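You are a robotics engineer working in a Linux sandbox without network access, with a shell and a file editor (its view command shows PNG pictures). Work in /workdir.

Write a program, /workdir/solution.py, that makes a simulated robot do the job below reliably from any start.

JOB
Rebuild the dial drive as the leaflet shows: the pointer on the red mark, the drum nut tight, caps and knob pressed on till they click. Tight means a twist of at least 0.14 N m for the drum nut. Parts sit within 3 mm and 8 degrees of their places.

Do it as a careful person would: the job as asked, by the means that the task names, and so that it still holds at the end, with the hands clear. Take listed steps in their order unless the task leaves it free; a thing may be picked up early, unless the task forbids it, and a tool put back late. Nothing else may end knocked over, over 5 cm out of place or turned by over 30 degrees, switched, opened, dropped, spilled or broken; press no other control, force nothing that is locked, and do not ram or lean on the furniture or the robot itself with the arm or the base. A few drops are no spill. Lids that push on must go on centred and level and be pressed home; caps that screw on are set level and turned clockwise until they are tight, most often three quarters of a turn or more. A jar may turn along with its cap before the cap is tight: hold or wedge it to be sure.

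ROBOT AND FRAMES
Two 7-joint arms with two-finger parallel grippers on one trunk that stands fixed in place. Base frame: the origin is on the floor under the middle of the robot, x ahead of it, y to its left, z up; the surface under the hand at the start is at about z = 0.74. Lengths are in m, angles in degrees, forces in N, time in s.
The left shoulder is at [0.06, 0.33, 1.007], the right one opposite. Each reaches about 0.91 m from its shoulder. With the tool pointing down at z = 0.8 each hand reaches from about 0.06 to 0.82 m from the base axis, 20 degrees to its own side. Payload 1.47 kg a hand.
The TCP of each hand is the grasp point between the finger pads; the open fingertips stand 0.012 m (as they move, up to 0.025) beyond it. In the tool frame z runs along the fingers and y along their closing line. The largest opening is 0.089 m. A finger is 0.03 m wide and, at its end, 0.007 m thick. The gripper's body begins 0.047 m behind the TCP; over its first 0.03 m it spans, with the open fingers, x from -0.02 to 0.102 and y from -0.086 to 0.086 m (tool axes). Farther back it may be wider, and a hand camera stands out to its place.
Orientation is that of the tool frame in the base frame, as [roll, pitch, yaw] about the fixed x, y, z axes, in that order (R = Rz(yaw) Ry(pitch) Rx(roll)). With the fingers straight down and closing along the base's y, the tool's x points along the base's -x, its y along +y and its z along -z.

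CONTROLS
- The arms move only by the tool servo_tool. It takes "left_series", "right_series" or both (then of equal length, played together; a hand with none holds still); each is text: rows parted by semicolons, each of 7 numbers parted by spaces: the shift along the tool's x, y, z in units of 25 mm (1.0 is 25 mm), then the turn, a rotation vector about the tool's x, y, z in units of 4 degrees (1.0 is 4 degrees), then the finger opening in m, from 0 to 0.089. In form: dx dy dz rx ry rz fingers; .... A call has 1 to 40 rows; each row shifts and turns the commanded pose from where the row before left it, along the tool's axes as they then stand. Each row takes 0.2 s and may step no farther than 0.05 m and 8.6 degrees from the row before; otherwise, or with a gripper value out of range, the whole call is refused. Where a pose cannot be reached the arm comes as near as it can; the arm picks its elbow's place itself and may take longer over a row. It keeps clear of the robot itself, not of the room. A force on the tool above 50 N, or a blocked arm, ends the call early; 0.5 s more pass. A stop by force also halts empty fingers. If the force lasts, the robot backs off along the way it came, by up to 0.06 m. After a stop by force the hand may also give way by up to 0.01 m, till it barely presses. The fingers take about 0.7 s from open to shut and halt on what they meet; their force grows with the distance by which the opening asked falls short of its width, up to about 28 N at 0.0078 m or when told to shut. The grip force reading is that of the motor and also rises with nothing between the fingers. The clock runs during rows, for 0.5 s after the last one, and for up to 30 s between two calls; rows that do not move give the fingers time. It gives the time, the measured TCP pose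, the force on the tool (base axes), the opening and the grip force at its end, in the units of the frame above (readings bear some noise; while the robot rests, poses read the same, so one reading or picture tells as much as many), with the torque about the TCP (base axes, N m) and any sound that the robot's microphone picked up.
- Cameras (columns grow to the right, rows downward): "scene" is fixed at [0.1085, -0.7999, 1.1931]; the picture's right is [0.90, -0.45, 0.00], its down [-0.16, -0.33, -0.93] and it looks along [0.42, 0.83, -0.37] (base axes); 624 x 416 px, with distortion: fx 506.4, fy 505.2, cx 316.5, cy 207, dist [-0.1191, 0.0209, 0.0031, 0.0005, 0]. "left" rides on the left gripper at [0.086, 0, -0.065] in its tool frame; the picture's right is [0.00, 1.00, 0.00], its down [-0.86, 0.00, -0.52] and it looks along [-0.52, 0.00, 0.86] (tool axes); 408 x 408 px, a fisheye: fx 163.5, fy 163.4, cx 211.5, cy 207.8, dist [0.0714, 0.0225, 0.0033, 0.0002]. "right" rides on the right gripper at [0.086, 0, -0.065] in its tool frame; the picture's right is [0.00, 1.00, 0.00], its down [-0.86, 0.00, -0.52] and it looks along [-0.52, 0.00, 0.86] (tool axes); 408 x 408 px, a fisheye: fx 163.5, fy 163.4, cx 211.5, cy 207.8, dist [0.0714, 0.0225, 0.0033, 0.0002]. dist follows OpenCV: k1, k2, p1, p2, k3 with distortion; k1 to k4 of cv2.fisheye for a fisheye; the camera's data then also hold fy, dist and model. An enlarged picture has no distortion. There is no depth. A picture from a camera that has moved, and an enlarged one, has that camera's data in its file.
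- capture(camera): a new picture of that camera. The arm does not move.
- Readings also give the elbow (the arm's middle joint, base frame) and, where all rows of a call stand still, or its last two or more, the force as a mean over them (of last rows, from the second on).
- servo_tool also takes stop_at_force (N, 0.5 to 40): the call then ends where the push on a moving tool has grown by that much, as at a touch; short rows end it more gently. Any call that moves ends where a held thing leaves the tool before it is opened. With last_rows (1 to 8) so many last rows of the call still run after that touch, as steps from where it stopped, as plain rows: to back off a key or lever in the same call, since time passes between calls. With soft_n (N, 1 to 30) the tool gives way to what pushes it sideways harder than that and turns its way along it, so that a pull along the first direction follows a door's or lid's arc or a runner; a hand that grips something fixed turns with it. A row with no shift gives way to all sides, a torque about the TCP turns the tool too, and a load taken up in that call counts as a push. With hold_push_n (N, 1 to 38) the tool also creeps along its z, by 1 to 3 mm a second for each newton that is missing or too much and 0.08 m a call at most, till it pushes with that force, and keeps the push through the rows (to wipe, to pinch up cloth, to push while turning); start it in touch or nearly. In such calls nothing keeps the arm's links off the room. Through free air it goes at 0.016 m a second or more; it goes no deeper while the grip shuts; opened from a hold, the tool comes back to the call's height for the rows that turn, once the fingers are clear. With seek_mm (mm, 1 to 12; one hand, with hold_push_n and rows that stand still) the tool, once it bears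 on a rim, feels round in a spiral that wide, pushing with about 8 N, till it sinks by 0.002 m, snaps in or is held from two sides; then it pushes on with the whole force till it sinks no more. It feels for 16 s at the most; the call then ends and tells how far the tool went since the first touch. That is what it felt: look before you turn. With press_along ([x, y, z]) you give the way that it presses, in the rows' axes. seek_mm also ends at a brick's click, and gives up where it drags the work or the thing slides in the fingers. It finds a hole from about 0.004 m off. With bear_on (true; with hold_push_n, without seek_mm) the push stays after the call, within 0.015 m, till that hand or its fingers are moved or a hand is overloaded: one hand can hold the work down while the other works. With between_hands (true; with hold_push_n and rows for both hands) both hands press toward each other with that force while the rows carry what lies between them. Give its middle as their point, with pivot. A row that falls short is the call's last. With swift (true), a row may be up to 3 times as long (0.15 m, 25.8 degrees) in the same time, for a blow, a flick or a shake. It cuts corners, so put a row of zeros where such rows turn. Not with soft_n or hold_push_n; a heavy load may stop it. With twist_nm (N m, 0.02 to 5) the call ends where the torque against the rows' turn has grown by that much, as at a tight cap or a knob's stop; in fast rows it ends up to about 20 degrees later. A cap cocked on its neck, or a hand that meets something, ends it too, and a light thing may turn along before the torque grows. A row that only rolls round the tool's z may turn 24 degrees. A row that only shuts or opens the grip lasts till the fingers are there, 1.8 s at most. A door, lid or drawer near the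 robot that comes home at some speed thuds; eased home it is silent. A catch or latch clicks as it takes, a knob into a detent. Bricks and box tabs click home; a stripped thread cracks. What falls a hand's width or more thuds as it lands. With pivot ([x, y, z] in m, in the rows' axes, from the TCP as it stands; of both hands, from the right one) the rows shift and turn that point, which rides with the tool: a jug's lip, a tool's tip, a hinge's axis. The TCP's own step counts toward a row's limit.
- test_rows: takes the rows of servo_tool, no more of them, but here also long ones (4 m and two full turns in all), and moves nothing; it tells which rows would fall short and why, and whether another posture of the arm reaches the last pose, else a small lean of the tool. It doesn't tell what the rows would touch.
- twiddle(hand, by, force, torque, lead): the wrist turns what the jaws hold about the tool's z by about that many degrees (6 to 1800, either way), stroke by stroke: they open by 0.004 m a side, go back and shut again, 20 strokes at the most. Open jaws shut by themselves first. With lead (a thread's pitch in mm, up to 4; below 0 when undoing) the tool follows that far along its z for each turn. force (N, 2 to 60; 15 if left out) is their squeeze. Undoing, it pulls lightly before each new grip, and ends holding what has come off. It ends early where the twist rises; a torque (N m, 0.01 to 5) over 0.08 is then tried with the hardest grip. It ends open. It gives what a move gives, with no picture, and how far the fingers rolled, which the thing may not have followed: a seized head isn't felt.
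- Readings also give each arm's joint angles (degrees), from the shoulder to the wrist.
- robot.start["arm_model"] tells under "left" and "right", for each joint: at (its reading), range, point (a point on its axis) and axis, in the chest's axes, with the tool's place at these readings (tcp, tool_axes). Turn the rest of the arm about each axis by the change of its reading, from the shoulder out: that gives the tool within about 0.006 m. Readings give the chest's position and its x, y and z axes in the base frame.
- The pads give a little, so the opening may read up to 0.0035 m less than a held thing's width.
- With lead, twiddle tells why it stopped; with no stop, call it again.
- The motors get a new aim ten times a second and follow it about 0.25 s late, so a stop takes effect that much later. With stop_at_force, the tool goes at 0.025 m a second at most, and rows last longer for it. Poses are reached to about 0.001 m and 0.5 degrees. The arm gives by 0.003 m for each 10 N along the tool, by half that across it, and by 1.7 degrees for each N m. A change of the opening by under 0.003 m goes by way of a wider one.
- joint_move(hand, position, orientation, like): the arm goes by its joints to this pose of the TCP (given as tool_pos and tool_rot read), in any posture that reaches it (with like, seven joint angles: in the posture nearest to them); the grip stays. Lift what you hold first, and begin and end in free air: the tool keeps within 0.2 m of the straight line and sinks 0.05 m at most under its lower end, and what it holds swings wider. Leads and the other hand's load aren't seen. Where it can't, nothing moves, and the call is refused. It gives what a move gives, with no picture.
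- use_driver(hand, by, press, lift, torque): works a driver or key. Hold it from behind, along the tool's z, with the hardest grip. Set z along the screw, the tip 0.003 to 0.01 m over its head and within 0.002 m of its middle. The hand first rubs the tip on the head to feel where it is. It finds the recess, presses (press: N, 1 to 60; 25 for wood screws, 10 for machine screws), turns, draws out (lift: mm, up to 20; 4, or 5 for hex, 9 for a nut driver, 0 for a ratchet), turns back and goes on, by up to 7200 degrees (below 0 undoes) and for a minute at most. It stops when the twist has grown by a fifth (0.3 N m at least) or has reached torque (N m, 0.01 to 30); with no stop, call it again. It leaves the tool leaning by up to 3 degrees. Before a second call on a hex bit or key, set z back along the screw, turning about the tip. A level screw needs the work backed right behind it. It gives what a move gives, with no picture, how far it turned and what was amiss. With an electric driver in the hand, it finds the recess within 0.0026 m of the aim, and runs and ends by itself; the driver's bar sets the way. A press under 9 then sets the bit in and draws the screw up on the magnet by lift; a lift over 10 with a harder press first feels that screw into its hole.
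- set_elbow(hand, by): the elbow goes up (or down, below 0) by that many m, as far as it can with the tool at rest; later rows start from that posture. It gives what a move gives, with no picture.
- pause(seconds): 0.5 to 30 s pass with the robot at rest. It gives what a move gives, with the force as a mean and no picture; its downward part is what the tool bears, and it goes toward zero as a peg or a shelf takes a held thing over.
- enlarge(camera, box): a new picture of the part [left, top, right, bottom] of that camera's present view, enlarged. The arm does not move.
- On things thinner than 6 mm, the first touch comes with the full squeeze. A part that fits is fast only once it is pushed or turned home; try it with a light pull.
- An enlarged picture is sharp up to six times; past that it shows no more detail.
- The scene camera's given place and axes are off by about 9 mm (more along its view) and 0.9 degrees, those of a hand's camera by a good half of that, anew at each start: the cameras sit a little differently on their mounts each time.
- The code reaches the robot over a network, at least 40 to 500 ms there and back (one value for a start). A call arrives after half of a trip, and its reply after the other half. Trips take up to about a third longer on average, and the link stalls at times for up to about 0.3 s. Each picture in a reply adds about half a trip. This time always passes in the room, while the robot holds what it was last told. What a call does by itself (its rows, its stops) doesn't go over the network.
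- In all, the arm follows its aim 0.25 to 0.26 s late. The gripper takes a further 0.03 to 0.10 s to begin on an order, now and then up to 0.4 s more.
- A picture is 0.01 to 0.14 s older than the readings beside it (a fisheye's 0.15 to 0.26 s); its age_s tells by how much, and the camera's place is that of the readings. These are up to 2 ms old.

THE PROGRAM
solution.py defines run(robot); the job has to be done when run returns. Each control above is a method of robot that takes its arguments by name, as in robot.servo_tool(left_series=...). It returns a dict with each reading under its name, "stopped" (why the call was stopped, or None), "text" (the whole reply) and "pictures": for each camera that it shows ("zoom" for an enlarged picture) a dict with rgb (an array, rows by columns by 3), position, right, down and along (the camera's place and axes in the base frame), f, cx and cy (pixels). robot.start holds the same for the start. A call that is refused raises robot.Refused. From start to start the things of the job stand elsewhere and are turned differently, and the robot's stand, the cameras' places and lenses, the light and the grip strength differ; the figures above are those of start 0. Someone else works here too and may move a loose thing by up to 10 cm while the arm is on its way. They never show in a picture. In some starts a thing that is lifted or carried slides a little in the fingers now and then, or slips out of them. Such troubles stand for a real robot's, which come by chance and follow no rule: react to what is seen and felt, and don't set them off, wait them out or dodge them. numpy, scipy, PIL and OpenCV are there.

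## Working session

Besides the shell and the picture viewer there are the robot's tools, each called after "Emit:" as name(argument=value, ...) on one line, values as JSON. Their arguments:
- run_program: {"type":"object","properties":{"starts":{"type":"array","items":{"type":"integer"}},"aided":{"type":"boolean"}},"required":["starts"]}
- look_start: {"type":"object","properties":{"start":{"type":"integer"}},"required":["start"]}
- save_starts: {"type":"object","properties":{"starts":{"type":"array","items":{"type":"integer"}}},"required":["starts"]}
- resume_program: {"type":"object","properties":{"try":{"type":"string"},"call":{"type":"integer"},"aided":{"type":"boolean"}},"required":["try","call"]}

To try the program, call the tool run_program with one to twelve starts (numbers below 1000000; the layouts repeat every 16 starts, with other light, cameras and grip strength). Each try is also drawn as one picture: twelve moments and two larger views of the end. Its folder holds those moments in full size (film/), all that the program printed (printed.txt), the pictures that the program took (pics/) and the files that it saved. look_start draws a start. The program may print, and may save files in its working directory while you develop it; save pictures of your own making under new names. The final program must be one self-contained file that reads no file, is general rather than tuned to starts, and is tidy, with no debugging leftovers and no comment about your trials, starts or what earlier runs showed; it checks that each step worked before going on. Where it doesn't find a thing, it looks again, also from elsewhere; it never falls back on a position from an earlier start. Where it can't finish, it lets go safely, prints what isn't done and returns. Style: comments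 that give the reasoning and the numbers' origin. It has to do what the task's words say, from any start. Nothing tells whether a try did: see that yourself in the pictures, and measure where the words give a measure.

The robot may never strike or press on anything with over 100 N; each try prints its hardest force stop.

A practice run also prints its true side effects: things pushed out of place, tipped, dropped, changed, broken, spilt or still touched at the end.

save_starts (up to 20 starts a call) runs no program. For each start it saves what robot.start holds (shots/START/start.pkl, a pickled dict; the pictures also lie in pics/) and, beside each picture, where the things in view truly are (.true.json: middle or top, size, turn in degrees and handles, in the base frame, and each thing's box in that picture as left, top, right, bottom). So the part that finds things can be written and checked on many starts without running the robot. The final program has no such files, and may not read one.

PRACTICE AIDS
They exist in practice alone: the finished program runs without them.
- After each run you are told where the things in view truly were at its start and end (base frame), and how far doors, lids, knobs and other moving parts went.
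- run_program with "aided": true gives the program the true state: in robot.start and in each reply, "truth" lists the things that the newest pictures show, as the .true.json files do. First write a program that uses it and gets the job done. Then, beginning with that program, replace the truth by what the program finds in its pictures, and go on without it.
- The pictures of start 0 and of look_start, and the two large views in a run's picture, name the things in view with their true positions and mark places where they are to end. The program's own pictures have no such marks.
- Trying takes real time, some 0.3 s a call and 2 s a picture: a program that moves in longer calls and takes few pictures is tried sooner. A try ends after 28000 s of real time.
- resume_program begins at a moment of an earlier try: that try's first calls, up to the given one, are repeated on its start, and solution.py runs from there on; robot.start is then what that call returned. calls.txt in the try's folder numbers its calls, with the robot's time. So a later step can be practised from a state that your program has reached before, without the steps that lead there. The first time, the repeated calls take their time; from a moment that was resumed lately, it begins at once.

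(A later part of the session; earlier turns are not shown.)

```bash
cd /workdir/dev/src; sed -n 262,322p 80_job.py; cat 70_plan.py
```

```text
        relay = plan_move(terrain, arms, thing, poses, costs)
        if min(direct.cost, relay.cost) == np.inf:
            return None, False
        onward = plan_move(terrain, arms, Thing(kind, poses[0]), spun(kind, seat))
        if min(direct.cost, relay.cost + onward.cost) == np.inf:
            raise Trouble(f"the fingers find no way to bring the {kind.name} to its seat")
        # Each further handling is a risk, so it has to be worth something.
        return (direct, True) if direct.cost < relay.cost + onward.cost + 1.5 else (relay, False)

    def pick(self, thing, seat):
        """Take the part.  Returns the arm, and whether the grip suits the seat."""
        kind, confirmed = thing.shape, False
        for _ in range(4):
            plan, direct = self.plan(thing, seat)
            if not plan:
                thing, confirmed = self.look_again(self.drag(thing)), True
                continue
            arm, wide = plan.arm, plan.width + SPARE + 0.02  # wide enough to see all of the part
            arm.gap_asked = wide
            self.go(arm, Terrain(self.bench).hover(plan.start @ plan.grip, wide, thing.top))
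            # Someone may have moved it meanwhile, so the last look comes from just above.
            view, others = arm.look(thing.middle, kind.radius + 0.02), self.bench.things(thing)
            views = thing.views[-2:] + [view]
            _, seen = self.bench.recognise(kind, views, thing.middle, 0.012, 4, others, thing)
            # A rim or a shadow can spoil this one view; a part that closer looks have just confirmed needs less.
            plain = seen.evidence([view], others) > (0.5 if seen.standing else 0.35) * (0.6 if confirmed else 1)
            if not plain or not (seen.flat or thing.views) or seen.turn_from(thing) > 12:
                thing, confirmed = self.look_again(thing), True
                continue
            self.replace(thing, seen)
            thing, seen.views = seen, views
            hand, terrain = aligned(kind, seen.pose, plan.start) @ plan.grip, Terrain(self.bench, thing)
            if np.isfinite(terrain.cost(arm, hand[None], (plan.width, plan.width + SPARE))[0]):
                self.grasp(plan, thing, hand, terrain.hover(hand, wide, thing.top))
                return arm, direct
        raise Trouble(f"no grip on the {kind.name} holds up at a closer look")

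    def look_again(self, thing):
        seen = self.inspect(thing)
        if not seen:
            raise Trouble(f"the {thing.shape.name} is not where it was")
        return seen

    def drag(self, thing):
        """Slide the part into more room, with the shut fingers bearing lightly on its top."""
        slide, points = Terrain(self.bench, thing).way_out(thing), apply(thing.pose, thing.shape.surface)
        if not slide.any():
            raise Trouble(f"the fingers find no way to take the {thing.shape.name}")
        top = points[points[:, 2] > points[:, 2].max() - 0.7 * MM].mean(0)
        arm, hand = self.best_frame(lambda arm: [tips_on(top, arm.yaw_for(top, roll), lean)
                                                 for lean in (0, 15, 30) for roll in range(30, 300, 15)],
                                    0.0, np.linspace(0 * slide, slide, 5), thing)
        self.touch(arm, hand, 3)
        arm.line(shift(*slide) @ arm.aim, 0.002, hold=2, stop_at_force=8)
        arm.line(shift(z=0.025) @ arm.aim, 0.008)
        moved = Thing(thing.shape, shift(*slide) @ thing.pose)
        self.replace(thing, moved)
        return moved

    def grasp(self, plan, thing, hand, hover):
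        """Feel the way from the hover to the grip, shut the fingers and come back."""
# ---------------------------------------------------------------- room for the hand, and where to grip

@functools.lru_cache
def hand_points(gap):
    """Points on the fingers, and on the gripper's body, the camera and the wrist (tool frame)."""
    def block(xs, ys, zs):
        return [(x, sign * y, z) for x in xs for y in ys for z in zs for sign in (-1, 1)]

    side, tip = gap / 2 / MM, fingertip(gap) / MM
    fingers = (block(np.linspace(-15, 15, 9), side + np.array([0, 3.5, 7]), [tip])
               + block((-15, 15), (side, side + 8), tip - np.array([4, 8, 12, 16, 24, 32]))
               + block(np.linspace(-15, 15, 9), (side + 12, side + 16), [tip - 18]))
    body = (block((-15, 15), (side + 8, side + 30), [tip - 42]) + block((-20, 0, 20), (10, 30, 50, 70, 86), [-47])
            + block((45, 70, 102), (8, 25), [-47])
            + block((-50, 50), [15], (-90, -130, -170)) + block((-25, 25), [45], (-90, -130, -170)))
    return np.array(fingers) * MM, np.array(body) * MM


def distance_from(blocked):
    return cv2.distanceTransform((~blocked).astype(np.uint8), cv2.DIST_L2, 5) * MM


class Terrain:
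    """Maps of the heights that a hand has to stay above, in cells of 1 mm in the board's frame."""
    HALF = np.array([450, 600])

    def __init__(self, bench, but=None):
        self.bench, self.to_cells = bench, np.diag([1 / MM, 1 / MM, 1, 1]) @ inv(bench.board)
        self.to_cells[:2, 3] += self.HALF + 0.5
        x, y = np.ogrid[-self.HALF[0]:self.HALF[0], -self.HALF[1]:self.HALF[1]]
        behind, beside = x * MM - BOARD_HALF[0], abs(y) * MM - BOARD_HALF[1]
        heights = np.where((abs(x) * MM < BOARD_HALF[0]) & (beside < 0), 0, -BOARD_THICK).astype(np.float32)
        plate = flat_grid(bench.chassis, PLATE_HALF, 0.7 * MM).reshape(-1, 3)
        for points in [plate] + [apply(thing.pose, thing.shape.surface) for thing in bench.things(but)[2:]]:
            np.maximum.at(heights, *self.cells(points))
        self.tight, self.wide = (cv2.dilate(heights, cv2.getStructuringElement(cv2.MORPH_ELLIPSE, (size, size)))
                                 for size in (4 + 1, 24 + 1))
        # What stands round the board is not measured but given room: behind it the leaflet, which rises
        # at 55 degrees to 0.265 m; beside it a basket or a tray with a 50 mm rim, and cloth up to 0.15 m.
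        self.clutter = np.maximum(np.clip(1.43 * (behind - 0.01), 0, 0.27),
                                  np.clip(np.minimum(5 * (beside - 0.015), 0.035 + 0.7 * beside), 0, 0.15)) - BOARD_THICK

    def cells(self, points):
        local = apply(self.to_cells, points)
        return tuple(np.clip(local[..., k].astype(int), 0, 2 * self.HALF[k] - 1) for k in (0, 1)), local[..., 2]

    def clearances(self, frames, points, *maps):
        """For each map and frame, the least height of the points (given in that frame) above the map."""
        cells, z = self.cells(points @ frames[:, :3, :3].transpose(0, 2, 1) + frames[:, None, :3, 3])
        return [(z - heights[cells]).min(1) for heights in maps]

    def cost(self, arm, frames, gaps):
        """How ill the hand frames suit the arm and the room, with the fingers at each of these gaps."""
        cost = np.full(len(frames), np.inf)
        upright = np.flatnonzero(frames[:, 2, 2] < -0.42)  # beyond 65 degrees the wrist comes down on the table
        cost[upright] = arm.strain(frames[upright]) + 4 * (1 + frames[upright, 2, 2])
        fingers, body = (np.concatenate(points) for points in zip(*map(hand_points, gaps)))
        left = np.flatnonzero(np.isfinite(cost))
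        for some in np.array_split(left, len(left) // 2000 + 1):
            tight, wide, loose = self.clearances(frames[some], fingers, self.tight, self.wide, self.clutter)
            solid, doubtful = self.clearances(frames[some], body, self.wide, self.clutter)
            wrist = arm.posture(frames[some])[0][:, 2] - self.bench.table_z
            cost[some] += np.where((tight > 0.9 * MM) & (solid > 8 * MM) & (wrist > 0.11), 0, np.inf)
            cost[some] += (np.maximum(3 * MM - tight, 0) / (3 * MM)) ** 2 + np.clip(-wide / 0.008, 0, 1)
            cost[some] += (np.maximum(-loose, 0) + np.maximum(0.01 - doubtful, 0)) / 0.02
        for failed in self.bench.failed:  # try something else where a grip has gone wrong
            cost += 3 * alike(frames, failed, 0.02, 15)
        return cost

    def safe_height(self, arm, goal):
        """The TCP height at which the hand and its load pass 12 mm over all that lies on the way, and over
        a part 20 mm high that someone may have put there."""
        frames = np.array([arm.aim] + arm.swing(arm.aim, goal, 0.015))
        points = [*hand_points(round(arm.gap, 3)), *hand_points(arm.gap_asked)]
        if arm.load:
            points.append(apply(arm.load.pose, arm.load.shape.sample))
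        clearance, = self.clearances(frames, np.concatenate(points), np.maximum(self.wide, self.clutter).clip(0.02))
        return (frames[:, 2, 3] - clearance).max() + 12 * MM

    def hover(self, hand, gap, top):
        """The frame from which the fingers set out for a grip: 15 mm above the part's top and clear of the clutter.
        Straight down is free by the maps.  But beside the board a rim may hang over leaning fingers; coming along
        their own length, they sweep no room that they do not fill in the end."""
        fingers = hand_points(gap)[0]
        way = UP if self.clearances(hand[None], fingers, self.clutter)[0][0] > 0 else -hand[:3, 2]
        for distance in np.arange(0.03, 0.2, 0.002):
            frame = shift(*distance * way) @ hand
            clutter, = self.clearances(frame[None], fingers, self.clutter)
            if apply(frame, fingers)[:, 2].min() > top + 0.015 and clutter[0] > 5 * MM:
                break
        return frame

    def free_spots(self, radius, arms, count):
        """Places on the board with this much room round them, the ones nearest to both arms first."""
        room = distance_from(abs(self.tight) > MM)
        points = flat_grid(self.bench.board, BOARD_HALF, 0.01).reshape(-1, 3)
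        room = room[self.cells(points)[0]]
        far = np.max([np.linalg.norm(points[:, :2] - arm.shoulder[:2], axis=1) for arm in arms], 0)
        spots = []
        for k in np.argsort(np.maximum(far, 0.56) - 3 * np.minimum(room - radius, 0.03)):
            if room[k] > radius and len(spots) < count and all(np.linalg.norm(points[k] - s) > 0.07 for s in spots):
                spots.append(points[k])
        return spots

    def way_out(self, thing):
        """The straight slide, of 40 mm at most, that comes nearest to leaving a finger's room all round the part.
        A brink is less in the way than a wall."""
        level = apply(thing.pose, thing.shape.sample)[:, 2].min() - self.bench.board[2, 3]
        heights = np.maximum(self.tight, self.clutter) - level
        room = np.minimum(distance_from(heights > 3 * MM), distance_from(heights < -3 * MM) + 8 * MM)
        lengths = np.arange(0, 41, 2) * MM
        slides = np.array([np.outer(lengths, turn_z(angle)[:3, 0]) for angle in range(0, 360, 15)])
        room = room[self.cells(thing.middle + slides)[0]]
        free = np.minimum.accumulate(room, 1) > min(room[0, 0], thing.shape.width / 2) - MM
        gain = np.minimum(room, thing.shape.radius + 0.016) * free - 0.05 * lengths
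        return slides[np.unravel_index(gain.argmax(), gain.shape)]


# Where the pads can take each part: turn about its z (degrees), width, the half-length and the range of
# heights of the patch that they touch (mm).  On a round part the patch is a line.
HOLDS = {PULLEY: [(0, 23, 0, 0, 9)], CAP: [(0, 13, 0, 0, 10.4)], FLYWHEEL: [(0, 48, 0, 0, 14)],
         DRUM: [(0, 22, 0, 9, 20), (0, 58, 0, 0, 9)], KNOB: [(0, 32, 0, 0, 18)], NUT: [(0, 22, 0, 4, 13)],
         POINTER: [(0, 16, 12, 1, 16), (180, 16, 12, 1, 16), (90, 26, 7, 1, 16), (270, 26, 7, 1, 16)]}
SPARE = 9 * MM  # how much wider than the part the fingers open


@functools.lru_cache
def grips(kind):
    """All ways to hold a part, as batches (width, hand frames in the part's frame, costs), the best first."""
    batches = []
    for spin, width, half, low, high in HOLDS[kind]:
        width, tip, frames, costs = width * MM, fingertip(width * MM), [], []
        patch = np.array([(x, 0, z) for x in np.arange(-half, half + 0.1) for z in np.arange(low + 0.25, high, 0.5)]) * MM
        rest = apply(turn_z(-spin), kind.surface[::3])
        rest = rest[abs(rest[:, 1]) > width / 2 + MM]  # what sticks out into the fingers' way
        offsets = [sign * offset for offset in (4, 7, 9.5, 11.5, 13, 15.5, 18) for sign in (-1, 1)] + [0]
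        for lean, offset, depth in itertools.product(range(-180, 180, 10), offsets, np.arange(-3, 7, 1.5)):
            frame = hand_frame(patch.mean(0), 0, lean) @ shift(-offset * MM, 0, depth * MM - tip)
            (x, _, z), (rest_x, _, rest_z) = apply(inv(frame), patch).T, apply(inv(frame), rest).T
            share = ((abs(x) < 14 * MM) & (z < tip - 0.5 * MM)).mean() * (1.6 if half else 1)  # a face has more to give
            if share > 0.38 and not ((abs(rest_x) < 17 * MM) & (rest_z < tip + 1.4 * MM)).any():
                frames.append(turn_z(spin) @ frame)
                costs.append(6 * max(0, 1 - share) ** 2 + (offset / 12) ** 2 + 1.5 * abs(math.sin(math.radians(lean))))
        order = np.argsort(costs)
        batches += [(width, np.array(frames)[some], np.array(costs)[some])
                    for some in np.array_split(order, len(order) // 60)]
    return sorted(batches, key=lambda batch: batch[2][0])


def spun(kind, pose, step=10):
    """The poses that differ from this one by turns that leave the part as it is."""
    if not kind.round:
        return pose[None]
    flips = [np.eye(4), shift(z=kind.height) @ turn_x(180)][:1 + kind.reversible]
    return np.array([pose @ flip @ turn_z(angle) for flip in flips for angle in range(0, 360, step)])


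def aligned(kind, pose, like):
    """The same pose, told so that it is as near as can be to another."""
    if kind.reversible and pose[:3, 2] @ like[:3, 2] < 0:
        pose = pose @ shift(z=kind.height) @ turn_x(180)
    return pose @ turn_z(heading(like[:3, 1] @ pose[:3, :3]) - 90) if kind.round else pose


def best_poses(terrain, arm, poses, extra, width, frames):
    """For each grip (hand frame in the part's frame) the least cost among the part's poses, and that pose.
    The pads have to close about level, or one of them would come down on the part."""
    hands = poses[:, None] @ frames
    slope = abs(hands[..., 2, 1])
    cost = np.full(slope.shape, np.inf)
    cost[slope < 0.3] = terrain.cost(arm, hands[slope < 0.3], (width, width + SPARE))
    cost += 8 * slope + np.reshape(extra, (-1, 1))
    return cost.min(0), poses[cost.argmin(0)]


Plan = collections.namedtuple("Plan", "cost arm width grip start")


def plan_move(terrain, arms, thing, goals, extra=0.0):
    """The arm and the grip that best take the thing from where it lies to one of the goal poses."""
    best, starts, extra = Plan(np.inf, *[None] * 4), spun(thing.shape, thing.pose), extra + np.zeros(len(goals))
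    for (width, frames, costs), (arm, handicap) in itertools.product(grips(thing.shape), arms):
        if costs[0] > best.cost:
            break
        taking, start = best_poses(terrain, arm, starts, 0.0, width, frames)
        total = costs + taking + handicap
        hopeful = np.flatnonzero(total < best.cost)
        if len(hopeful):
            cheap = extra < best.cost - total.min()
            total = total[hopeful] + best_poses(terrain, arm, goals[cheap], extra[cheap], width, frames[hopeful])[0]
            if total.min() < best.cost:
                k = hopeful[total.argmin()]
                best = Plan(total.min(), arm, width, frames[k], start[k])
    return best


def resting_poses(thing, spots, chassis):
    """Poses in which to put a part down on these spots, and their costs.  Let go at a lean it drops onto its foot,
    if it is well short of tipping over.  On its side is the half-way stop for a part that is upside down, and just
    as it is the last resort; both cost more than any way of setting it upright, or it might be moved about for ever.
    The pointer is best laid down turned as it is to sit."""
    kind, leanings = thing.shape, [(np.eye(4), 0)]
    foot = kind.surface[kind.surface[:, 2] < 2 * MM]
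    for axis in [(0, 1, 0), (0, -1, 0)] + [(1, 0, 0), (-1, 0, 0)] * (not kind.round):
        tipping = math.degrees(math.atan((foot @ np.cross(axis, UP)).max() / kind.middle[2]))
        leans = [(lean, cost) for lean, cost in ((12, 1), (24, 3), (34, 4.5), (48, 6), (60, 8)) if lean < tipping - 8]
        if axis != (1, 0, 0):  # that side of the pointer has the needle
            leans += [(90, 15), (110, 16)]
        leanings += [(turn(axis, lean), cost) for lean, cost in leans]
    poses, costs = [], []
    for leaning, cost in leanings + [(thing.pose, 30)]:
        leaning = shift(*-apply(leaning, kind.middle)) @ leaning
        lowest = apply(leaning, kind.surface)[:, 2].min()
        for (rank, spot), yaw in itertools.product(enumerate(spots), range(0, 360, 20)):
            poses.append(shift(*spot - lowest * UP) @ turn_z(heading(chassis[:3, 0]) + yaw) @ leaning)
            costs.append(cost + 0.2 * rank + (0 if kind.round else abs(wrap(yaw)) / 90))
    return np.array(poses), np.array(costs)
```

```bash
cd /workdir/dev/src; cat 10_core.py 20_arm.py 25_shapes.py
```

```text
import collections
import contextlib
import functools
import itertools
import math

import cv2
import numpy as np
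from numpy.lib.stride_tricks import sliding_window_view
from scipy.ndimage import binary_erosion, gaussian_filter, maximum_filter
from scipy.optimize import least_squares
from scipy.spatial.transform import Rotation

MM = 0.001
UP = np.array([0.0, 0.0, 1.0])


class Trouble(Exception):
    """A move did not work out, but another try may; the message says which and how."""


class OutOfReach(Trouble):
    """The arm cannot get there, though nothing is in its way."""


class GiveUp(Exception):
    """The job cannot go on."""


# ---------------------------------------------------------------- frames (4 x 4 matrices)

def shift(x=0.0, y=0.0, z=0.0):
    frame = np.eye(4)
    frame[:3, 3] = x, y, z
    return frame


def turn(axis, degrees):
    frame = np.eye(4)
    frame[:3, :3] = Rotation.from_rotvec(np.radians(degrees) * np.asarray(axis, float)).as_matrix()
    return frame


def turn_x(degrees):
    return turn((1, 0, 0), degrees)


def turn_y(degrees):
    return turn((0, 1, 0), degrees)


def turn_z(degrees):
    return turn((0, 0, 1), degrees)


def nudge(six):
    """The frame of a shift (m) and a rotation vector (rad)."""
    frame = shift(*six[:3])
    frame[:3, :3] = cv2.Rodrigues(np.asarray(six[3:], float))[0]
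    return frame


def inv(frame):
    out = np.eye(4)
    out[:3, :3] = frame[:3, :3].T
    out[:3, 3] = -frame[:3, 3] @ frame[:3, :3]
    return out


def pointing(direction):
    """A frame whose z runs along the direction."""
    return turn_z(heading(direction)) @ turn_y(math.degrees(math.acos(np.clip(unit(direction)[2], -1, 1))))


def apply(frame, points):
    return np.asarray(points) @ frame[:3, :3].T + frame[:3, 3]


def rotvec(frame):
    return Rotation.from_matrix(frame[:3, :3]).as_rotvec()


def between(a, b, share):
    """The frame that lies this share of the way from a to b."""
    out = a @ nudge(np.r_[0, 0, 0, share * rotvec(inv(a) @ b)])
    out[:3, 3] = (1 - share) * a[:3, 3] + share * b[:3, 3]
    return out


def apart(a, b):
    """Distance (m) and angle (degrees) between two frames."""
    return np.linalg.norm(a[:3, 3] - b[:3, 3]), np.degrees(np.linalg.norm(rotvec(inv(a) @ b)))


def alike(frames, frame, distance, angle):
    """Which of the frames lie within this distance and angle of the one."""
    near = np.linalg.norm(frames[:, :3, 3] - frame[:3, 3], axis=1) < distance
    return near & ((frames[:, :3, :3] * frame[:3, :3]).sum((1, 2)) > 1 + 2 * math.cos(math.radians(angle)))


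def heading(vector):
    return math.degrees(math.atan2(vector[1], vector[0]))


def tilt(frame):
    """Degrees between the frame's z and straight up."""
    return math.degrees(math.acos(np.clip(frame[2, 2], -1, 1)))


def wrap(degrees):
    return (degrees + 180) % 360 - 180


def unit(vectors):
    return vectors / (np.linalg.norm(vectors, axis=-1, keepdims=True) + 1e-12)


# ---------------------------------------------------------------- the arms

OPEN = 0.089
FINGERS_DOWN = turn_y(180)
# The hand camera in the tool frame, as the robot's description gives it.
CAMERA = shift(0.086, 0, -0.065) @ turn_y(-31.1) @ turn_z(90)


def fingertip(gap):
    """How far the fingertips stand beyond the TCP.  The fingers swing on 55 mm links; touching the
    board gave 12.3 mm when open, 21.2 mm at a gap of 60 mm and 25.4 mm at 20 mm."""
    return math.sqrt(0.055 ** 2 - (gap / 2 - 0.009) ** 2) - 0.0297


def hand_frame(point, yaw, lean=0.0):
    """Fingers down at this point.  At yaw 0 the camera is on the robot's side of the fingers; a
    positive lean points the fingers away from the camera's side."""
    return shift(*point) @ turn_z(yaw) @ turn_y(-lean) @ FINGERS_DOWN


def tips_on(point, yaw, lean):
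    """The shut fingertips on this point: with their middle, or at a lean with their low corner."""
    return hand_frame(point, yaw, lean) @ shift(-0.014 * bool(lean), 0, -fingertip(0))


class Arm:
    def __init__(self, robot, side):
        self.robot, self.side = robot, side
        self.sign = 1 if side == "left" else -1
        self.shoulder = np.add(robot.start["chest position"], robot.start["arm_model"][side]["point"][0])
        self.mount = np.eye(4)  # from the camera's given place to its true one
        self.gap_asked = OPEN
        self.load, self.width = None, 0.0  # what the fingers hold, as a Thing in the tool frame, and its width
        self.heard = ""
        self.unreached = []  # hand frames that it could not take after all
        self.note(robot.start)
        self.aim = self.pose  # rows count from the commanded pose, so it is tracked here

    def note(self, reply):
        self.reply = reply
        self.pose = shift(*reply[self.side + "_tool_pos"])
        self.pose[:3, :3] = Rotation.from_euler("xyz", reply[self.side + "_tool_rot"], degrees=True).as_matrix()
        self.gap = reply[self.side + "_finger_gap"]
        self.joints = reply[self.side + "_joint angles"]
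        self.force = np.array(reply[self.side + "_wrist_force"])
        self.heard += str(reply.get("heard") or "")
        self.at_rest = False
        return reply

    def held(self):
        return Thing(self.load.shape, self.pose @ self.load.pose)

    def bearing(self, point):
        return heading(np.asarray(point)[:2] - self.shoulder[:2])

    def yaw_for(self, point, roll):
        return self.bearing(point) + self.sign * roll

    def posture(self, frames):
        """With the elbow up: the wrist's place, its distance from the shoulder, its roll (0 where the camera
        points back at the arm) and its bend.  From the arm model: the upper arm is 0.295 m long, the forearm
        0.354 m, and the wrist lies 0.247 m behind the TCP and 0.076 m off the tool's axis."""
        origin, axes, elbow = frames[..., :3, 3], frames[..., :3, :3], self.shoulder + 0.2 * UP
        for _ in range(3):
            side = unit(np.einsum("...i,...ij->...j", elbow - origin, axes) * (1, 1, 0))
            wrist = origin + np.einsum("...ij,...j->...i", axes, 0.076 * side - 0.247 * UP)
            stretch = np.linalg.norm(wrist - self.shoulder, axis=-1, keepdims=True)
            way = (wrist - self.shoulder) / stretch
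            along = (0.295 ** 2 - 0.354 ** 2 + stretch ** 2) / (2 * stretch)
            rise = np.sqrt(np.maximum(0.295 ** 2 - along ** 2, 0))
            elbow = self.shoulder + along * way + rise * unit(UP - way * way[..., 2:])
        roll = self.sign * np.degrees(np.arctan2(side[..., 1], side[..., 0])) % 360
        bend = np.degrees(np.arccos(np.clip((unit(wrist - elbow) * axes[..., 2]).sum(-1), -1, 1)))
        return wrist, stretch[..., 0], roll, bend

    def strain(self, frames):
        """How awkward the hand frames are for this arm; infinite where it cannot take them.  The roll's end
        stops lie at 5 and 355 degrees, and a straight arm or wrist cannot move every way."""
        _, stretch, roll, bend = self.posture(frames)
        possible = (abs(stretch - 0.44) < 0.193) & (abs(roll - 170) < 150) & (abs(bend - 90) < 62)
        for frame in self.unreached:
            possible &= ~alike(frames, frame, 0.06, 35)
        # Reaching far across the chest, the arm has to dodge the robot itself.
        x, y, _ = (frames[:, :3, 3] - self.shoulder).T
        across = -self.sign * np.degrees(np.arctan2(y, x))
        cost = (np.maximum(stretch - 0.58, 0) / 0.04) ** 2 + abs(roll - 50) / 300 + np.maximum(across - 52, 0) / 4
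        return np.where(possible, cost, np.inf)

    def play(self, frames, hold=0, **options):
        """Run one row for each frame and `hold` still rows.  A move that feels its way returns why it was stopped,
        or None; for any other a stop means that it has hit something or lost its load."""
        frames = list(frames)
        frames += [frames[-1] if frames else self.aim] * hold
        for first in range(0, len(frames), 40):
            rows, chunk = [], frames[first:first + 40]
            for before, after in zip([self.aim] + chunk, chunk):
                step = inv(before) @ after
                rows.append([*step[:3, 3] / 0.025, *np.degrees(rotvec(step)) / 4, self.gap_asked])
            text = ";".join(" ".join(f"{value:.5f}" for value in row) for row in rows)
            self.note(self.robot.servo_tool(**{self.side + "_series": text}, **options))
            self.aim = chunk[-1]
            if self.reply["stopped"]:
                self.aim = self.pose
                if not options:
                    raise Trouble(f"the {self.side} arm was halted ({self.reply['stopped']})")
                break
        return self.reply["stopped"]

    def path(self, start, goal, step):
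        distance, angle = apart(start, goal)
        count = max(1, math.ceil(distance / step), math.ceil(angle / 8))
        return [between(start, goal, (k + 1) / count) for k in range(count)]

    def line(self, goal, step=0.02, hold=0, **options):
        return self.play(self.path(self.aim, goal, step), hold, **options)

    def swing(self, start, goal, step):
        """A straight path on which the wrist rolls the way that has no end stop in it.  The fingers' slant
        changes apart from the roll: far out it is only the slant that brings a point within reach."""
        def slanted(point, slant):
            axis = np.cross(slant, UP)
            angle = math.degrees(math.atan2(np.linalg.norm(axis), -slant[2]))
            return shift(*point) @ turn_z(self.bearing(point)) @ turn(unit(axis), angle)

        ends = []
        for frame, roll in ((start, self.joints[6] + 180), (goal, self.posture(goal)[2])):
            slant = frame[:3, 2] @ turn_z(self.bearing(frame[:3, 3]))[:3, :3]
            yaw = heading((inv(slanted(frame[:3, 3], slant)) @ frame)[:3, 1]) - 90
            ends.append(np.r_[frame[:3, 3], slant, roll + wrap(self.sign * yaw - roll)])
        for count in itertools.count(max(1, math.ceil(apart(start, goal)[0] / step))):
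            frames = [slanted(row[:3], row[3:6]) @ turn_z(self.sign * row[6]) @ FINGERS_DOWN
                      for row in np.linspace(*ends, count + 1)]
            if all(apart(a, b)[1] < 8.2 for a, b in zip(frames, frames[1:])):
                return frames[1:]

    def travel(self, goal, height):
        """Straight up to the height, across, and straight down to the goal."""
        lifted = shift(z=max(0.0, height - self.aim[2, 3])) @ self.aim
        above = shift(z=max(0.0, height - goal[2, 3])) @ goal
        # The arm lags and cuts corners, so it waits a row at each of them.
        frames = self.path(self.aim, lifted, 0.03) + [lifted] if lifted[2, 3] > self.aim[2, 3] + MM else []
        frames += self.swing(lifted, above, 0.04)
        if above[2, 3] > goal[2, 3] + MM:
            frames += [above] + self.path(above, goal, 0.02)
        self.play(frames, hold=1)
        if apart(self.pose, goal)[0] > 3 * MM:
            self.rest()
        distance, angle = apart(self.pose, goal)
        if distance > 8 * MM or angle > 4:
            self.aim = self.pose
            raise OutOfReach(f"the {self.side} arm did not get to {goal[:3, 3].round(3)}")

    def home_in(self, goal, within=0.4 * MM):
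        """The joints stick by about 0.6 mm at the tool, so correct by the reading until the tool is at the goal."""
        for _ in range(5):
            distance, angle = apart(self.pose, goal)
            if distance < within and angle < 0.5:
                break
            self.aim = self.pose
            self.line(goal if distance > 1.5 * MM else between(self.pose, goal, 0.8), 0.01, hold=1)
        self.aim = self.pose

    def fingers(self, gap):
        self.gap_asked = float(np.clip(gap, 0, OPEN))
        self.play([], hold=2)

    def rest(self):
        """A picture is up to 0.26 s older than its pose, so the arm has to have come to rest first."""
        if not self.at_rest:
            self.note(self.robot.pause(seconds=0.6))
            self.at_rest = True

    def reset_posture(self, goal):
        """Go by the joints to the plain elbow-up posture, which is far from all joint limits."""
        like = [-self.sign * self.bearing(goal[:3, 3]), -10, 0, 125, 0, 65, float(self.posture(goal)[2]) - 180]
        angles = Rotation.from_matrix(goal[:3, :3]).as_euler("xyz", degrees=True)
        self.note(self.robot.joint_move(hand=self.side, position=goal[:3, 3].tolist(),
                                        orientation=angles.tolist(), like=like))
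        self.aim = goal if apart(goal, self.pose)[0] < 3 * MM else self.pose

    def look(self, point, radius):
        """An enlarged picture of the ball of this radius round the point."""
        self.rest()
        lens = self.robot.start["pictures"][self.side]
        x, y, z = apply(inv(self.pose @ CAMERA @ self.mount), point)
        off_axis = math.atan2(math.hypot(x, y), z)
        bent = off_axis * (1 + sum(k * off_axis ** (2 * n + 2) for n, k in enumerate(lens["dist"])))
        middle = np.array([lens["cx"], lens["cy"]]) + lens["f"] * bent * unit(np.array([x, y]))
        # A sixth of the picture is the most that an enlargement resolves.
        size = min(lens["rgb"].shape[:2])
        half = int(np.clip(lens["f"] * math.atan(radius / math.hypot(x, y, z)), size / 12, size / 4))
        u, v = np.clip(middle, half, size - half).astype(int).tolist()
        reply = self.robot.enlarge(camera=self.side, box=[u - half, v - half, u + half, v + half])
        return View(reply["pictures"]["zoom"], self)

    def frames_to_see(self, point, distance, roll, lean):
        """Hand frames that put the point in the middle of the picture, tipped ever more toward the shoulder."""
        frame = hand_frame((0, 0, 0), self.sign * roll, lean) @ shift(*-apply(CAMERA, (0, 0, distance)))
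        return np.array([shift(*point) @ turn_z(self.bearing(point)) @ turn_y(-tip) @ frame for tip in range(0, 36, 5)])


# ---------------------------------------------------------------- shapes
# Sizes are given in mm.  A piece tells which points lie inside it, and which edges an eye would see.

SKIN = 0.15 * MM  # keeps a surface from hiding its own edges
EDGE_STEP = 1.3 * MM


def rod_edges(start, end, radii, eye):
    """The two outlines of a round rod whose radius goes from radii[0] to radii[1]."""
    count = max(1, round(np.linalg.norm(end - start) / EDGE_STEP))
    share = (np.arange(count)[:, None] + 0.5) / count
    side = unit(np.cross(end - start, eye - start))
    for sign in (-1, 1):
        a, b = start + sign * radii[0] * side, end + sign * radii[1] * side
        yield a + share * (b - a), np.tile(unit(b - a), (count, 1))


class Turned:
    """A body of revolution.  The outline lists (radius, height) from the bottom up; the circles are the
    edges that show well."""

    def __init__(self, outline, circles=(), at=(0, 0)):
        self.radii, self.heights = np.array(outline, float).T * MM
        self.circles, self.foot = np.array(circles, float) * MM, np.r_[at, 0] * MM
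        self.low = self.foot + (-self.radii.max(), -self.radii.max(), self.heights[0])
        self.high = self.foot + (self.radii.max(), self.radii.max(), self.heights[-1])

    def inside(self, points, skin=SKIN):
        x, y, z = np.moveaxis(points - self.foot, -1, 0)
        # Taking the narrower of two heights shrinks the flat shoulders as well as the sides.
        radius = np.minimum(*(np.interp(z + s, self.heights, self.radii, left=-1, right=-1) for s in (-skin, skin)))
        return np.hypot(x, y) < radius - skin

    def edges(self, eye):
        for radius, height in self.circles:
            angles = np.linspace(0, 2 * np.pi, max(16, round(2 * np.pi * radius / EDGE_STEP)), endpoint=False)
            cos, sin, zero = np.cos(angles), np.sin(angles), 0 * angles
            yield self.foot + np.c_[radius * cos, radius * sin, zero + height], np.c_[-sin, cos, zero]
        for k in np.flatnonzero(np.diff(self.heights) > 3 * MM):
            ends = self.foot + np.outer(self.heights[k:k + 2], UP)
            yield from rod_edges(*ends, self.radii[k:k + 2], eye)


class Block:
    """A box with rounded edges."""

    def __init__(self, low, high, rounding=0.3):
        self.low, self.high, self.rounding = np.array(low) * MM, np.array(high) * MM, rounding * MM

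    def inside(self, points, skin=SKIN):
        beyond = np.maximum(abs(points - (self.low + self.high) / 2) - (self.high - self.low) / 2 + self.rounding, 0)
        return (beyond ** 2).sum(-1) < (self.rounding - skin) ** 2

    def edges(self, eye):
        core = np.array([self.low + self.rounding, self.high - self.rounding])
        for axis in np.flatnonzero(core[1] - core[0] > 2 * MM):
            for sides in np.ndindex(2, 2):
                start, end = (core[np.insert(sides, axis, k), (0, 1, 2)] for k in (0, 1))
                outward = np.insert(2 * np.array(sides) - 1, axis, 0)
                for points, tangents in rod_edges(start, end, (self.rounding,) * 2, eye):
                    if ((points[0] - start) * outward).min() > -1e-7:  # the outline lies on the rounding
                        yield points, tangents


class Shape:
    def __init__(self, *pieces):
        self.pieces = pieces
        self.low = np.min([piece.low for piece in pieces], 0)
        self.high = np.max([piece.high for piece in pieces], 0)

    def inside(self, points, skin=SKIN):
        return np.any([piece.inside(points, skin) for piece in self.pieces], 0)

    def hides(self, points, eye):
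        """Which points (in the shape's frame) it hides from the eye."""
        hidden, share = crosses_box(eye, points, self.low, self.high)
        steps = np.r_[0, 0.7, 1.5:8:1.25, 8:60:2.5] * MM
        ways = eye - points[hidden]
        rays = (eye - ways * share[hidden, None])[:, None] + unit(ways)[:, None] * steps[:, None]
        hidden[hidden] = self.inside(rays).any(1)
        return hidden

    def edges(self, eye):
        """Points and tangents of the edges that the eye sees."""
        points, tangents = map(np.concatenate, zip(*(edge for piece in self.pieces for edge in piece.edges(eye))))
        # An edge seen end-on has no direction in the picture.
        seen = ~self.hides(points, eye) & (abs((unit(points - eye) * tangents).sum(1)) < 0.96)
        return points[seen], tangents[seen]

    def surface(self):
        """Points all over the surface, at most 1 mm apart."""
        points = []
        for piece in self.pieces:
            axes = [np.linspace(a, b, math.ceil((b - a) / (0.8 * MM)) + 1)
                    for a, b in zip(piece.low + 1e-5, piece.high - 1e-5)]
            grid = np.stack(np.meshgrid(*axes), -1)
            solid = piece.inside(grid, 0)
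            points.append(grid[solid & ~binary_erosion(solid)])
        return np.concatenate(points)


def crosses_box(eye, points, low, high):
    """Whether the lines of sight from the eye to the points pass through the box, and at what share of their
    length they are last in it."""
    way = points - eye
    way = np.where(abs(way) < 1e-9, 1e-9, way)
    a, b = (np.array(low) - eye) / way, (np.array(high) - eye) / way
    enter, leave = np.minimum(a, b).max(-1), np.maximum(a, b).min(-1)
    return (enter < leave) & (enter < 1) & (leave > 0), np.minimum(leave, 1)
```

```bash
cd /workdir/dev/src; cat 50_parts.py 60_bench.py
```

```text
# ---------------------------------------------------------------- the parts
# A part's frame lies in the middle of its underside, z up as it is fitted.  The sizes come from fitting
# these outlines to some two hundred close pictures.

class Kind(Shape):
    CELLS = 13  # cells of a template to the part's radius

    def __init__(self, name, *pieces, colour, reversible=False, shiny=False):
        super().__init__(*pieces)
        self.name, self.colour, self.reversible, self.shiny = name, colour, reversible, shiny
        self.round = isinstance(pieces[0], Turned)
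        self.height, self.width = self.high[2], self.high[0] - self.low[0]
        self.middle = np.array([0, 0, self.height / 2])
        self.radius = np.linalg.norm(self.surface - self.middle, axis=1).max()
        self.sample = self.surface[np.random.default_rng(0).choice(len(self.surface), 400, replace=False)]

    def likeness(self, tone):
        """How well the tones suit the part.  Where brass mirrors the lamp it is burnt out, to 225 or more."""
        burnt = tone[..., :2].min(-1) > math.log(220 + 15)
        return np.maximum(likeness(tone, self.colour), np.float32(0.7 * self.shiny) * burnt)

    def templates(self):
        """How the part looks from all sides, 15 degrees apart: its turns (in a camera's axes), and for each
        a flattened picture of its edges and one of its area."""
        size, cell, turns, edges, areas = 2 * self.CELLS + 1, self.radius / self.CELLS, [], [], []
        for polar in range(0, 91 if self.reversible else 181, 15):
            count = max(1, round(24 * math.sin(math.radians(polar))))
            for azimuth in np.arange(1 if self.round else count) * 360 / count:
                toward = turn_z(azimuth) @ turn_y(polar)
                points, tangents = self.edges(self.middle + 0.25 * toward[:3, 2])
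                spins = count if self.round else 20
                for spin in np.arange(spins) * 360 / spins:
                    turned = inv(toward @ turn_x(180) @ turn_z(spin))

                    def cells(points):
                        local = apply(turned, points - self.middle)
                        place = np.rint(local[:, :2] / (1 + local[:, 2:] / 0.25) / cell).astype(int) + self.CELLS
                        return np.clip(place, 0, size - 1) @ (1, size)

                    edge, area = np.zeros((size * size, 2), np.float32), np.zeros(size * size, np.float32)
                    np.add.at(edge, cells(points), -doubled(unit(apply(turned, tangents)[:, :2])) / len(points))
                    area[cells(self.sample)] = 1
                    turns.append(turned)
                    edges.append(edge.T.ravel())
                    areas.append(area / area.sum())
        return turns, np.array(edges), np.array(areas)


# The colours are ranges of log(red / green) and log(green / blue) that hold under warm and cold light.
PULLEY = Kind("pulley", Turned([(11.5, 0), (11.5, 2.6), (9.5, 2.6), (9.5, 6.4), (11.5, 6.4), (11.5, 9)],
                               [(3, 0), (11.5, 0), (11.5, 2.6), (11.5, 6.4), (11.5, 9), (3, 9)]),
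              colour=[(-0.05, 0.16), (-0.03, 0.3)], reversible=True)
CAP = Kind("cap", Turned([(6.45, 0), (6.45, 10.4), (5, 12)], [(3, 0), (6.45, 0), (6.45, 10.4), (5, 12)]),
           colour=[(0.33, 1.5), (-0.05, 0.33)])
POINTER = Kind("pointer", Block((-13, -8, 9.5), (13, 8, 17), 1.5), Block((-13, -8, 0), (13, -1.8, 9.5), 0.6),
               Block((-13, 1.8, 0), (13, 8, 9.5), 0.6), Block((-0.8, -27, 1.5), (0.8, -7, 3.7), 0.2),
               colour=[(0.25, 0.85), (0.38, 1.3)])
FLYWHEEL = Kind("flywheel", Turned([(23.95, 0), (23.95, 14)], [(4.2, 0), (23.95, 0), (23.95, 14), (4.2, 14)]),
                colour=[(-0.07, 0.12), (-0.04, 0.2)], reversible=True)
DRUM = Kind("drum", Turned([(28.9, 0), (28.9, 9), (11, 9), (11, 20)],
                           [(4.2, 0), (28.9, 0), (28.9, 9), (11, 9), (11, 20), (3.2, 20)]),
            colour=[(-0.14, 0.03), (-0.07, 0.15)])
KNOB = Kind("knob", Turned([(15.65, 0), (15.65, 18), (13.7, 20)], [(4.2, 0), (15.65, 0), (15.65, 18), (13.7, 20)]),
            colour=[(-0.1, 0.16), (-0.05, 0.25)])
NUT = Kind("nut", Turned([(7, 0), (7, 4), (10.8, 4), (10.8, 13)], [(3.3, 0), (7, 0), (10.8, 4), (10.8, 13), (3.3, 13)]),
           colour=[(-0.1, 0.4), (0.42, 1.2)], shiny=True)


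DIRECTIONS = np.array([turn_z(angle)[:2, 0] for angle in range(0, 180, 15)]).T


class Thing:
    def __init__(self, shape, pose):
        self.shape, self.pose = shape, pose
        self.flat = False  # whether it lies squarely on the ground
        self.views = []  # the close pictures in which it was checked

    @property
    def middle(self):
        return apply(self.pose, self.shape.middle)

    @property
    def top(self):
        return apply(self.pose, self.shape.sample)[:, 2].max()

    @property
    def standing(self):
        """Whether it lies flat, the way up that it is fitted."""
        return self.flat and (tilt(self.pose) < 1 or self.shape.reversible and tilt(self.pose) > 179)

    def turn_from(self, other):
        """Degrees between the two, not counting turns that leave the part as it is."""
        if not self.shape.round:
            return apart(self.pose, other.pose)[1]
        angle = tilt(inv(other.pose) @ self.pose)
        return min(angle, 180 - angle) if self.shape.reversible else angle

    def overlap(self, others):
        """The largest share of this thing's surface that lies within one of the others."""
        points = apply(self.pose, self.shape.sample)
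        return max([other.shape.inside(apply(inv(other.pose), points)).mean() for other in others], default=0.0)

    def edges(self, view, others):
        """Points and tangents (base frame) of the edges that the view should show."""
        points, tangents = self.shape.edges(apply(inv(self.pose), view.eye))
        points, tangents = apply(self.pose, points), tangents @ self.pose[:3, :3].T
        seen = view.sees(points, others)
        return points[seen], tangents[seen]

    def evidence(self, views, others=()):
        """How well the pictures bear the thing out: about 0.7 for a real one, below 0.4 by chance."""
        edge, colour = [], []
        for view in views:
            points, tangents = self.edges(view, others)
            body = apply(self.pose, self.shape.sample[:120])
            body = body[view.sees(body, others)]
            if len(points) > 20 and len(body) > 20:
                pixels, normals = view.across(points, tangents)
                found = (view.sample(view.field, pixels) * doubled(normals)).sum(1)
                # A tray's rim would pass for a part on its side, but has no edges in one of the directions.
                weights = abs(normals @ DIRECTIONS) ** 8
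                weakest = ((found @ weights + 3 * found.mean()) / (weights.sum(0) + 3)).min()
                edge.append(min(found.mean(), weakest + 0.35))
                colour.append(self.shape.likeness(view.sample(view.tone, view.project(body))).mean())
        # Glare and mirrored green spoil a part of the colour.
        return np.mean(edge) * min(1, 0.3 + 1.2 * np.mean(colour)) if edge else 0.0


def trace(view, points, tangents, reach):
    """Follow each edge point's normal to the nearest clear edge within `reach` (m).  Returns how far off that
    lies (m), how clear it is (0 to 1), and the direction in space in which the offset counts."""
    pixel = np.linalg.norm(points - view.eye, axis=1).mean() / view.f
    pixels, normals = view.across(points, tangents)
    tones, steps = view.profiles(pixels, normals, max(2, round(reach / pixel)))
    contrast = np.sqrt(((tones[:, 5:-1] - tones[:, 1:-5]) ** 2).mean(-1))
    # The root keeps a strong edge next door from taking over.
    offset, height = peaks(contrast, steps, np.exp(-(steps / steps[-1]) ** 2) / np.sqrt(contrast + 1e-6))
    ways = unit(np.cross(tangents, points - view.eye))
    gain = ((view.project(points + 1e-4 * ways) - pixels) * normals).sum(1) / 1e-4
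    return offset / gain, height ** 2 / (height ** 2 + 0.05 ** 2), ways


FREE, FLAT = np.eye(6), np.eye(6)[[0, 1, 5]]


def fit(thing, views, others=(), freedom=FREE, reaches=(2.0, 1.4, 1.0, 0.7, 0.5, 0.5), stay=0.0):
    """Move the thing until its edges lie on those in the pictures.  The rows of `freedom` are the shifts and
    turns (base axes, about its middle) that it may make; `reaches` are in mm.  `stay` holds each of these moves
    back as much as so many edge points would."""
    thing, moved, stay = Thing(thing.shape, thing.pose), np.zeros(len(freedom)), stay * np.ones(len(freedom))
    for reach in np.multiply(reaches, MM):
        rows, offsets, weights = [], [], []
        for view in views:
            points, tangents = thing.edges(view, others)
            if len(points) > 5:
                offset, clear, ways = trace(view, points, tangents, reach)
                rows.append(np.c_[ways, np.cross(points - thing.middle, ways)] @ freedom.T)
                offsets.append(offset)
                weights.append(clear * (view.f / np.linalg.norm(thing.middle - view.eye) / 5000) ** 2)
        if not rows:
            break
        rows, offsets, weights = map(np.concatenate, (rows, offsets, weights))
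        damping = 0.05 * freedom @ np.diag([1, 1, 1] + [thing.shape.radius ** 2] * 3) @ freedom.T
        step = np.zeros(len(freedom))
        for _ in range(4):
            robust = weights / (1 + ((offsets - rows @ step) / (0.35 * reach)) ** 2)
            step = np.linalg.solve((rows.T * robust) @ rows + damping + np.diag(stay),
                                   (rows.T * robust) @ offsets - stay * moved)
        moved += step
        thing.pose = shift(*thing.middle) @ nudge(step @ freedom) @ shift(*-thing.middle) @ thing.pose
    return thing


def guesses(kind, view, point, span, count):
    """The poses within `span` of the line of sight through the point that best match the templates."""
    cell, size = kind.radius / kind.CELLS, 2 * kind.CELLS + 1
    facing = shift(*point) @ pointing(point - view.eye)
    border = math.ceil(span / cell)
    tone, seen = view.redraw(flat_grid(facing, (kind.CELLS + border) * cell, cell / 2))
    field = (edge_field(tone, 1.5) * seen[..., None])[::2, ::2]
    colour = np.where(seen, kind.likeness(tone), np.float32(0.5))[::2, ::2]
    turns, edges, areas = kind.templates
    edge, area = (sliding_window_view(image, (size, size), (0, 1)).reshape((2 * border + 1) ** 2, -1) @ templates.T
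                  for image, templates in ((field, edges), (colour, areas)))
    score = edge * (0.2 + area)
    found = []
    for k in np.argsort(-score.max(0)):
        row, column = np.subtract(divmod(score[:, k].argmax(), 2 * border + 1), border) * cell
        thing = Thing(kind, facing @ shift(column, row) @ turns[k] @ shift(*-kind.middle))
        if all(thing.turn_from(other) > 25 for other in found):
            found.append(thing)
        if len(found) == count:
            break
    return found


# ---------------------------------------------------------------- the bench

GREEN = [(-0.4, -0.12), (0.15, 0.45)]
BOARD = Shape(Block((-165, -280, -11), (165, 280, 0)))
PLATE = Shape(Block((-130, -61, -20), (130, 61, 0)))


def find_board(views, chassis):
    """The green rectangle on which the chassis stands; its frame lies in its top, x away from the robot."""
    cell, best = 4 * MM, (-np.inf, None)
    middle = shift(*chassis[:3, 3] - PLATE_THICK * UP)
    grid = flat_grid(middle, 0.65, cell)
    green, looks = np.zeros(grid.shape[:2]), np.zeros(grid.shape[:2])
    for view in views:
        tone, seen = view.redraw(grid)
        green += (2 * likeness(tone, GREEN) - 1) * seen
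        looks += seen
    green = (green / np.maximum(looks, 1)).astype(np.float32)
    for yaw in np.arange(-90, 90, 2.0):
        x, y, _ = np.moveaxis(abs(flat_grid(turn_z(-yaw), 0.36, cell)), -1, 0)
        beyond = np.maximum(x - BOARD_HALF[0], y - BOARD_HALF[1])
        score = cv2.matchTemplate(green, (np.sign(-beyond) * (abs(beyond) < 0.03)).astype(np.float32), cv2.TM_CCORR)
        row, column = np.subtract(np.unravel_index(score.argmax(), score.shape), len(score) // 2) * cell
        if score.max() > best[0]:
            best = score.max(), middle @ shift(column, row) @ turn_z(yaw)
    return refine_board(best[1], views)


def refine_board(board, views):
    """The share of green along short lines across the outline tells how far out each edge really lies."""
    along = np.linspace(-0.95, 0.95, 60)
    rim = np.concatenate([np.c_[0 * along + sign, along][:, order] for sign in (-1, 1) for order in ((0, 1), (1, 0))])
    normals, rim = np.c_[np.trunc(rim), 0 * rim[:, 0]], np.c_[rim * BOARD_HALF, 0 * rim[:, 0]]
    for reach in (12 * MM, 5 * MM):
        rows = []
        for view in views:
            tone, seen = view.redraw(apply(board, rim + normals * np.linspace(-reach, reach, 25)[:, None, None]))
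            green = likeness(tone, GREEN)
            good = seen.all(0) & (green[0] > 0.8) & (green[-1] < 0.2)
            rows.append(np.c_[normals[:, :2], np.cross(rim, normals)[:, 2], (2 * green.mean(0) - 1) * reach][good])
        rows = np.concatenate(rows)
        x, y, angle = least_squares(lambda move: np.r_[rows[:, :3] @ move - rows[:, 3], 0.01 * move], np.zeros(3),
                                    loss="cauchy", f_scale=MM).x
        board = board @ shift(x, y) @ turn_z(math.degrees(angle))
    return board


class Bench:
    """What is known of the things on the table."""

    def __init__(self, chassis, board):
        self.chassis, self.board = chassis, board
        self.loose, self.fitted = [], []
        self.failed = []  # hand frames of grips that went wrong

    @property
    def table_z(self):
        return self.board[2, 3] - BOARD_THICK

    def things(self, but=None):
        fixed = [Thing(BOARD, self.board), Thing(PLATE, self.chassis), Thing(FITTINGS, self.chassis)]
        return fixed + [thing for thing in self.fitted + self.loose if thing is not but]

    def move_chassis(self, frame):
        for thing in self.fitted:
            thing.pose = frame @ inv(self.chassis) @ thing.pose
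        self.chassis = frame

    def off_board(self, points):
        """How far the points lie outside the board's outline; below 0 inside it."""
        return (abs(apply(inv(self.board), points)[..., :2]) - BOARD_HALF).max(-1)

    def off_plate(self, points):
        return (abs(apply(inv(self.chassis), points)[..., :2]) - PLATE_HALF).max(-1)

    def ground(self, kind, points, slack=0.0):
        """The height under the points of what such a part can lie on: the table, the board, the plate or a fitted
        wheel.  Not one of its own kind: that would be taken for a second one, lying on itself."""
        ground = (self.table_z + BOARD_THICK * (self.off_board(points) < -slack)
                  + PLATE_THICK * (self.off_plate(points) < -slack))
        for wheel in self.fitted:
            if wheel.shape in {PULLEY, FLYWHEEL, DRUM} - {kind}:
                body, out = wheel.shape.pieces[0], np.linalg.norm((points - wheel.pose[:3, 3])[..., :2], axis=-1)
                for radius, height in zip(body.radii[1::2], body.heights[1::2]):
                    ground = np.maximum(ground, (wheel.pose[2, 3] + height) * (out < radius - slack))
        return ground

    def gap_under(self, thing):
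        """The air between the thing and the ground; below 0 where they overlap."""
        points = apply(thing.pose, thing.shape.surface[::5])
        return (points[:, 2] - self.ground(thing.shape, points, 2 * MM)).min()

    def lowered(self, thing, eye, rise=30):
        """The thing moved along its line of sight, from so many mm higher, until it touches the ground."""
        way = (thing.middle - eye) / (eye - thing.middle)[2]
        moved = (Thing(thing.shape, shift(*way * drop * MM) @ thing.pose) for drop in range(-rise, 40, 2))
        return next((thing for thing in moved if self.gap_under(thing) < 0), thing)

    def laid_flat(self, thing):
        """The thing set squarely on the face that is most nearly down."""
        up = thing.pose[2, :3]
        if thing.shape.round and abs(up[2]) < 0.4:
            face = unit(up * (1, 1, 0))
        else:
            axis = 2 if thing.shape.round else abs(up).argmax()
            face = np.eye(3)[axis] * np.sign(up[axis])
        square = turn(unit(np.cross(face, up)), math.degrees(math.acos(min(1, face @ up))))
        pose = thing.pose @ shift(*thing.shape.middle) @ square @ shift(*-thing.shape.middle)
        lowest = apply(pose, thing.shape.surface)[:, 2].min()
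        return Thing(thing.shape, shift(z=self.ground(thing.shape, thing.middle) - lowest) @ pose)

    def recognise(self, kind, views, point, span, count=4, others=None, known=None):
        """The best explanation of the pictures by a part of this kind near the point: (evidence, thing).
        Lying flat is the rule, so a leaning pose has to explain them better by a margin."""
        others = self.things() if others is None else others
        wide = max(2.0, 0.12 * kind.radius / MM)
        reaches = (1.5 * wide, wide, 0.7 * wide, 1.0, 0.7, 0.5)
        tried, rated = [], []
        for view in views[-2:]:
            for guess in guesses(kind, view, point, span, count):
                guess = fit(self.lowered(guess, view.eye), [view], others, FREE, reaches[:3])
                tried.append(fit(self.lowered(guess, view.eye), views, others, FREE, reaches))
        flats = [self.lowered(thing, views[0].eye) if len(views) == 1 else thing for thing in tried]
        if known:
            tried.append(fit(known, views, others, FREE, reaches[2:]))
            flats += [Thing(kind, shift(x * MM, y * MM) @ known.pose) for x, y in ((0, 0), (2, 0), (-1, 2), (-1, -2))]
        for thing in flats:
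            flat = self.laid_flat(thing)
            if flat.turn_from(thing) < 40:
                flat = fit(flat, views, others, FLAT, reaches[1:])
                flat.flat = True
                rated.append((flat.evidence(views, others) - max(0.0, -self.gap_under(flat) - MM) / 0.05, flat))
        for thing in tried:
            gap = abs(self.gap_under(thing))
            if gap > 2 * MM or thing.turn_from(self.laid_flat(thing)) > 4 or not rated:
                allowed = 3 * MM + (abs(self.gap_under(known)) if known else 0)
                rated.append((thing.evidence(views, others) - 0.06 - max(0.0, gap - allowed) / 0.05, thing))
        return max(rated, key=lambda item: item[0])

    def spots(self, views, kinds, count):
        """For each kind, the places where the pictures show something compact of its size and colour."""
        grid = flat_grid(self.board @ shift(z=6 * MM), BOARD_HALF + 0.13, MM)
        found = {kind: [] for kind in kinds}
        for view in views:
            tone, seen = view.redraw(grid)
            field = edge_field(tone, 1.0) * seen[..., None]
            for kind in kinds:
                radius = round(kind.width / 2 / MM)
                offsets = np.dstack(np.meshgrid(*[np.arange(-2 * radius, 2 * radius + 1)] * 2)).astype(np.float32)
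                ring = np.exp(-((np.linalg.norm(offsets, axis=-1) / radius - 1.05) / 0.3) ** 2) / (6.3 * radius)
                ring = doubled(unit(offsets)) * ring[..., None]
                score = sum(cv2.filter2D(field[..., k], -1, ring[..., k]) for k in (0, 1))
                score *= 0.1 + cv2.blur(kind.likeness(tone) * seen, (radius, radius))
                for row, column in np.argwhere((score == maximum_filter(score, 2 * radius)) & (score > 0.15)):
                    found[kind].append((score[row, column], grid[row, column], view))
        for kind in kinds:
            kept = []
            for spot in sorted(found[kind], key=lambda spot: -spot[0]):
                if all(np.linalg.norm(spot[1] - other[1]) > 0.7 * kind.width for other in kept):
                    kept.append(spot)
            found[kind] = kept[:count]
        return found

    def finds(self, views, wanted):
        """The parts that these pictures seem to show, as (score, thing), the likeliest first.  `wanted` tells how
        many of each kind to expect."""
        rated = []
        for kind, spots in self.spots(views, list(wanted), 14).items():
            sure = 0
            for _, point, view in spots:
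                if sure < wanted[kind]:
                    point = self.lowered(Thing(kind, shift(*point - kind.middle)), view.eye, 60).middle
                    # A second picture from another side tells a solid from a stain or a picture on the leaflet.
                    ball = point + kind.radius * np.r_[np.eye(3), -np.eye(3)]
                    also = [other for other in views if other is not view and other.sees(ball).all()]
                    evidence, thing = self.recognise(kind, [view] + also[:1], point, 0.6 * kind.radius + 6 * MM, 2)
                    if evidence > 0.22 and thing.overlap(self.things()[2:]) < 0.1:
                        # A chance fit is rarer on a big outline, and commoner on the chassis and round the board.
                        astray = max(0.0, self.off_board(thing.middle) - kind.radius)
                        doubt = min(3 * astray, 0.2) + 0.2 * (self.off_plate(thing.middle) < 0)
                        rated.append((evidence + 0.3 * kind.width - doubt, thing))
                        sure += evidence > 0.75
        return sorted(rated, key=lambda item: -item[0])
```

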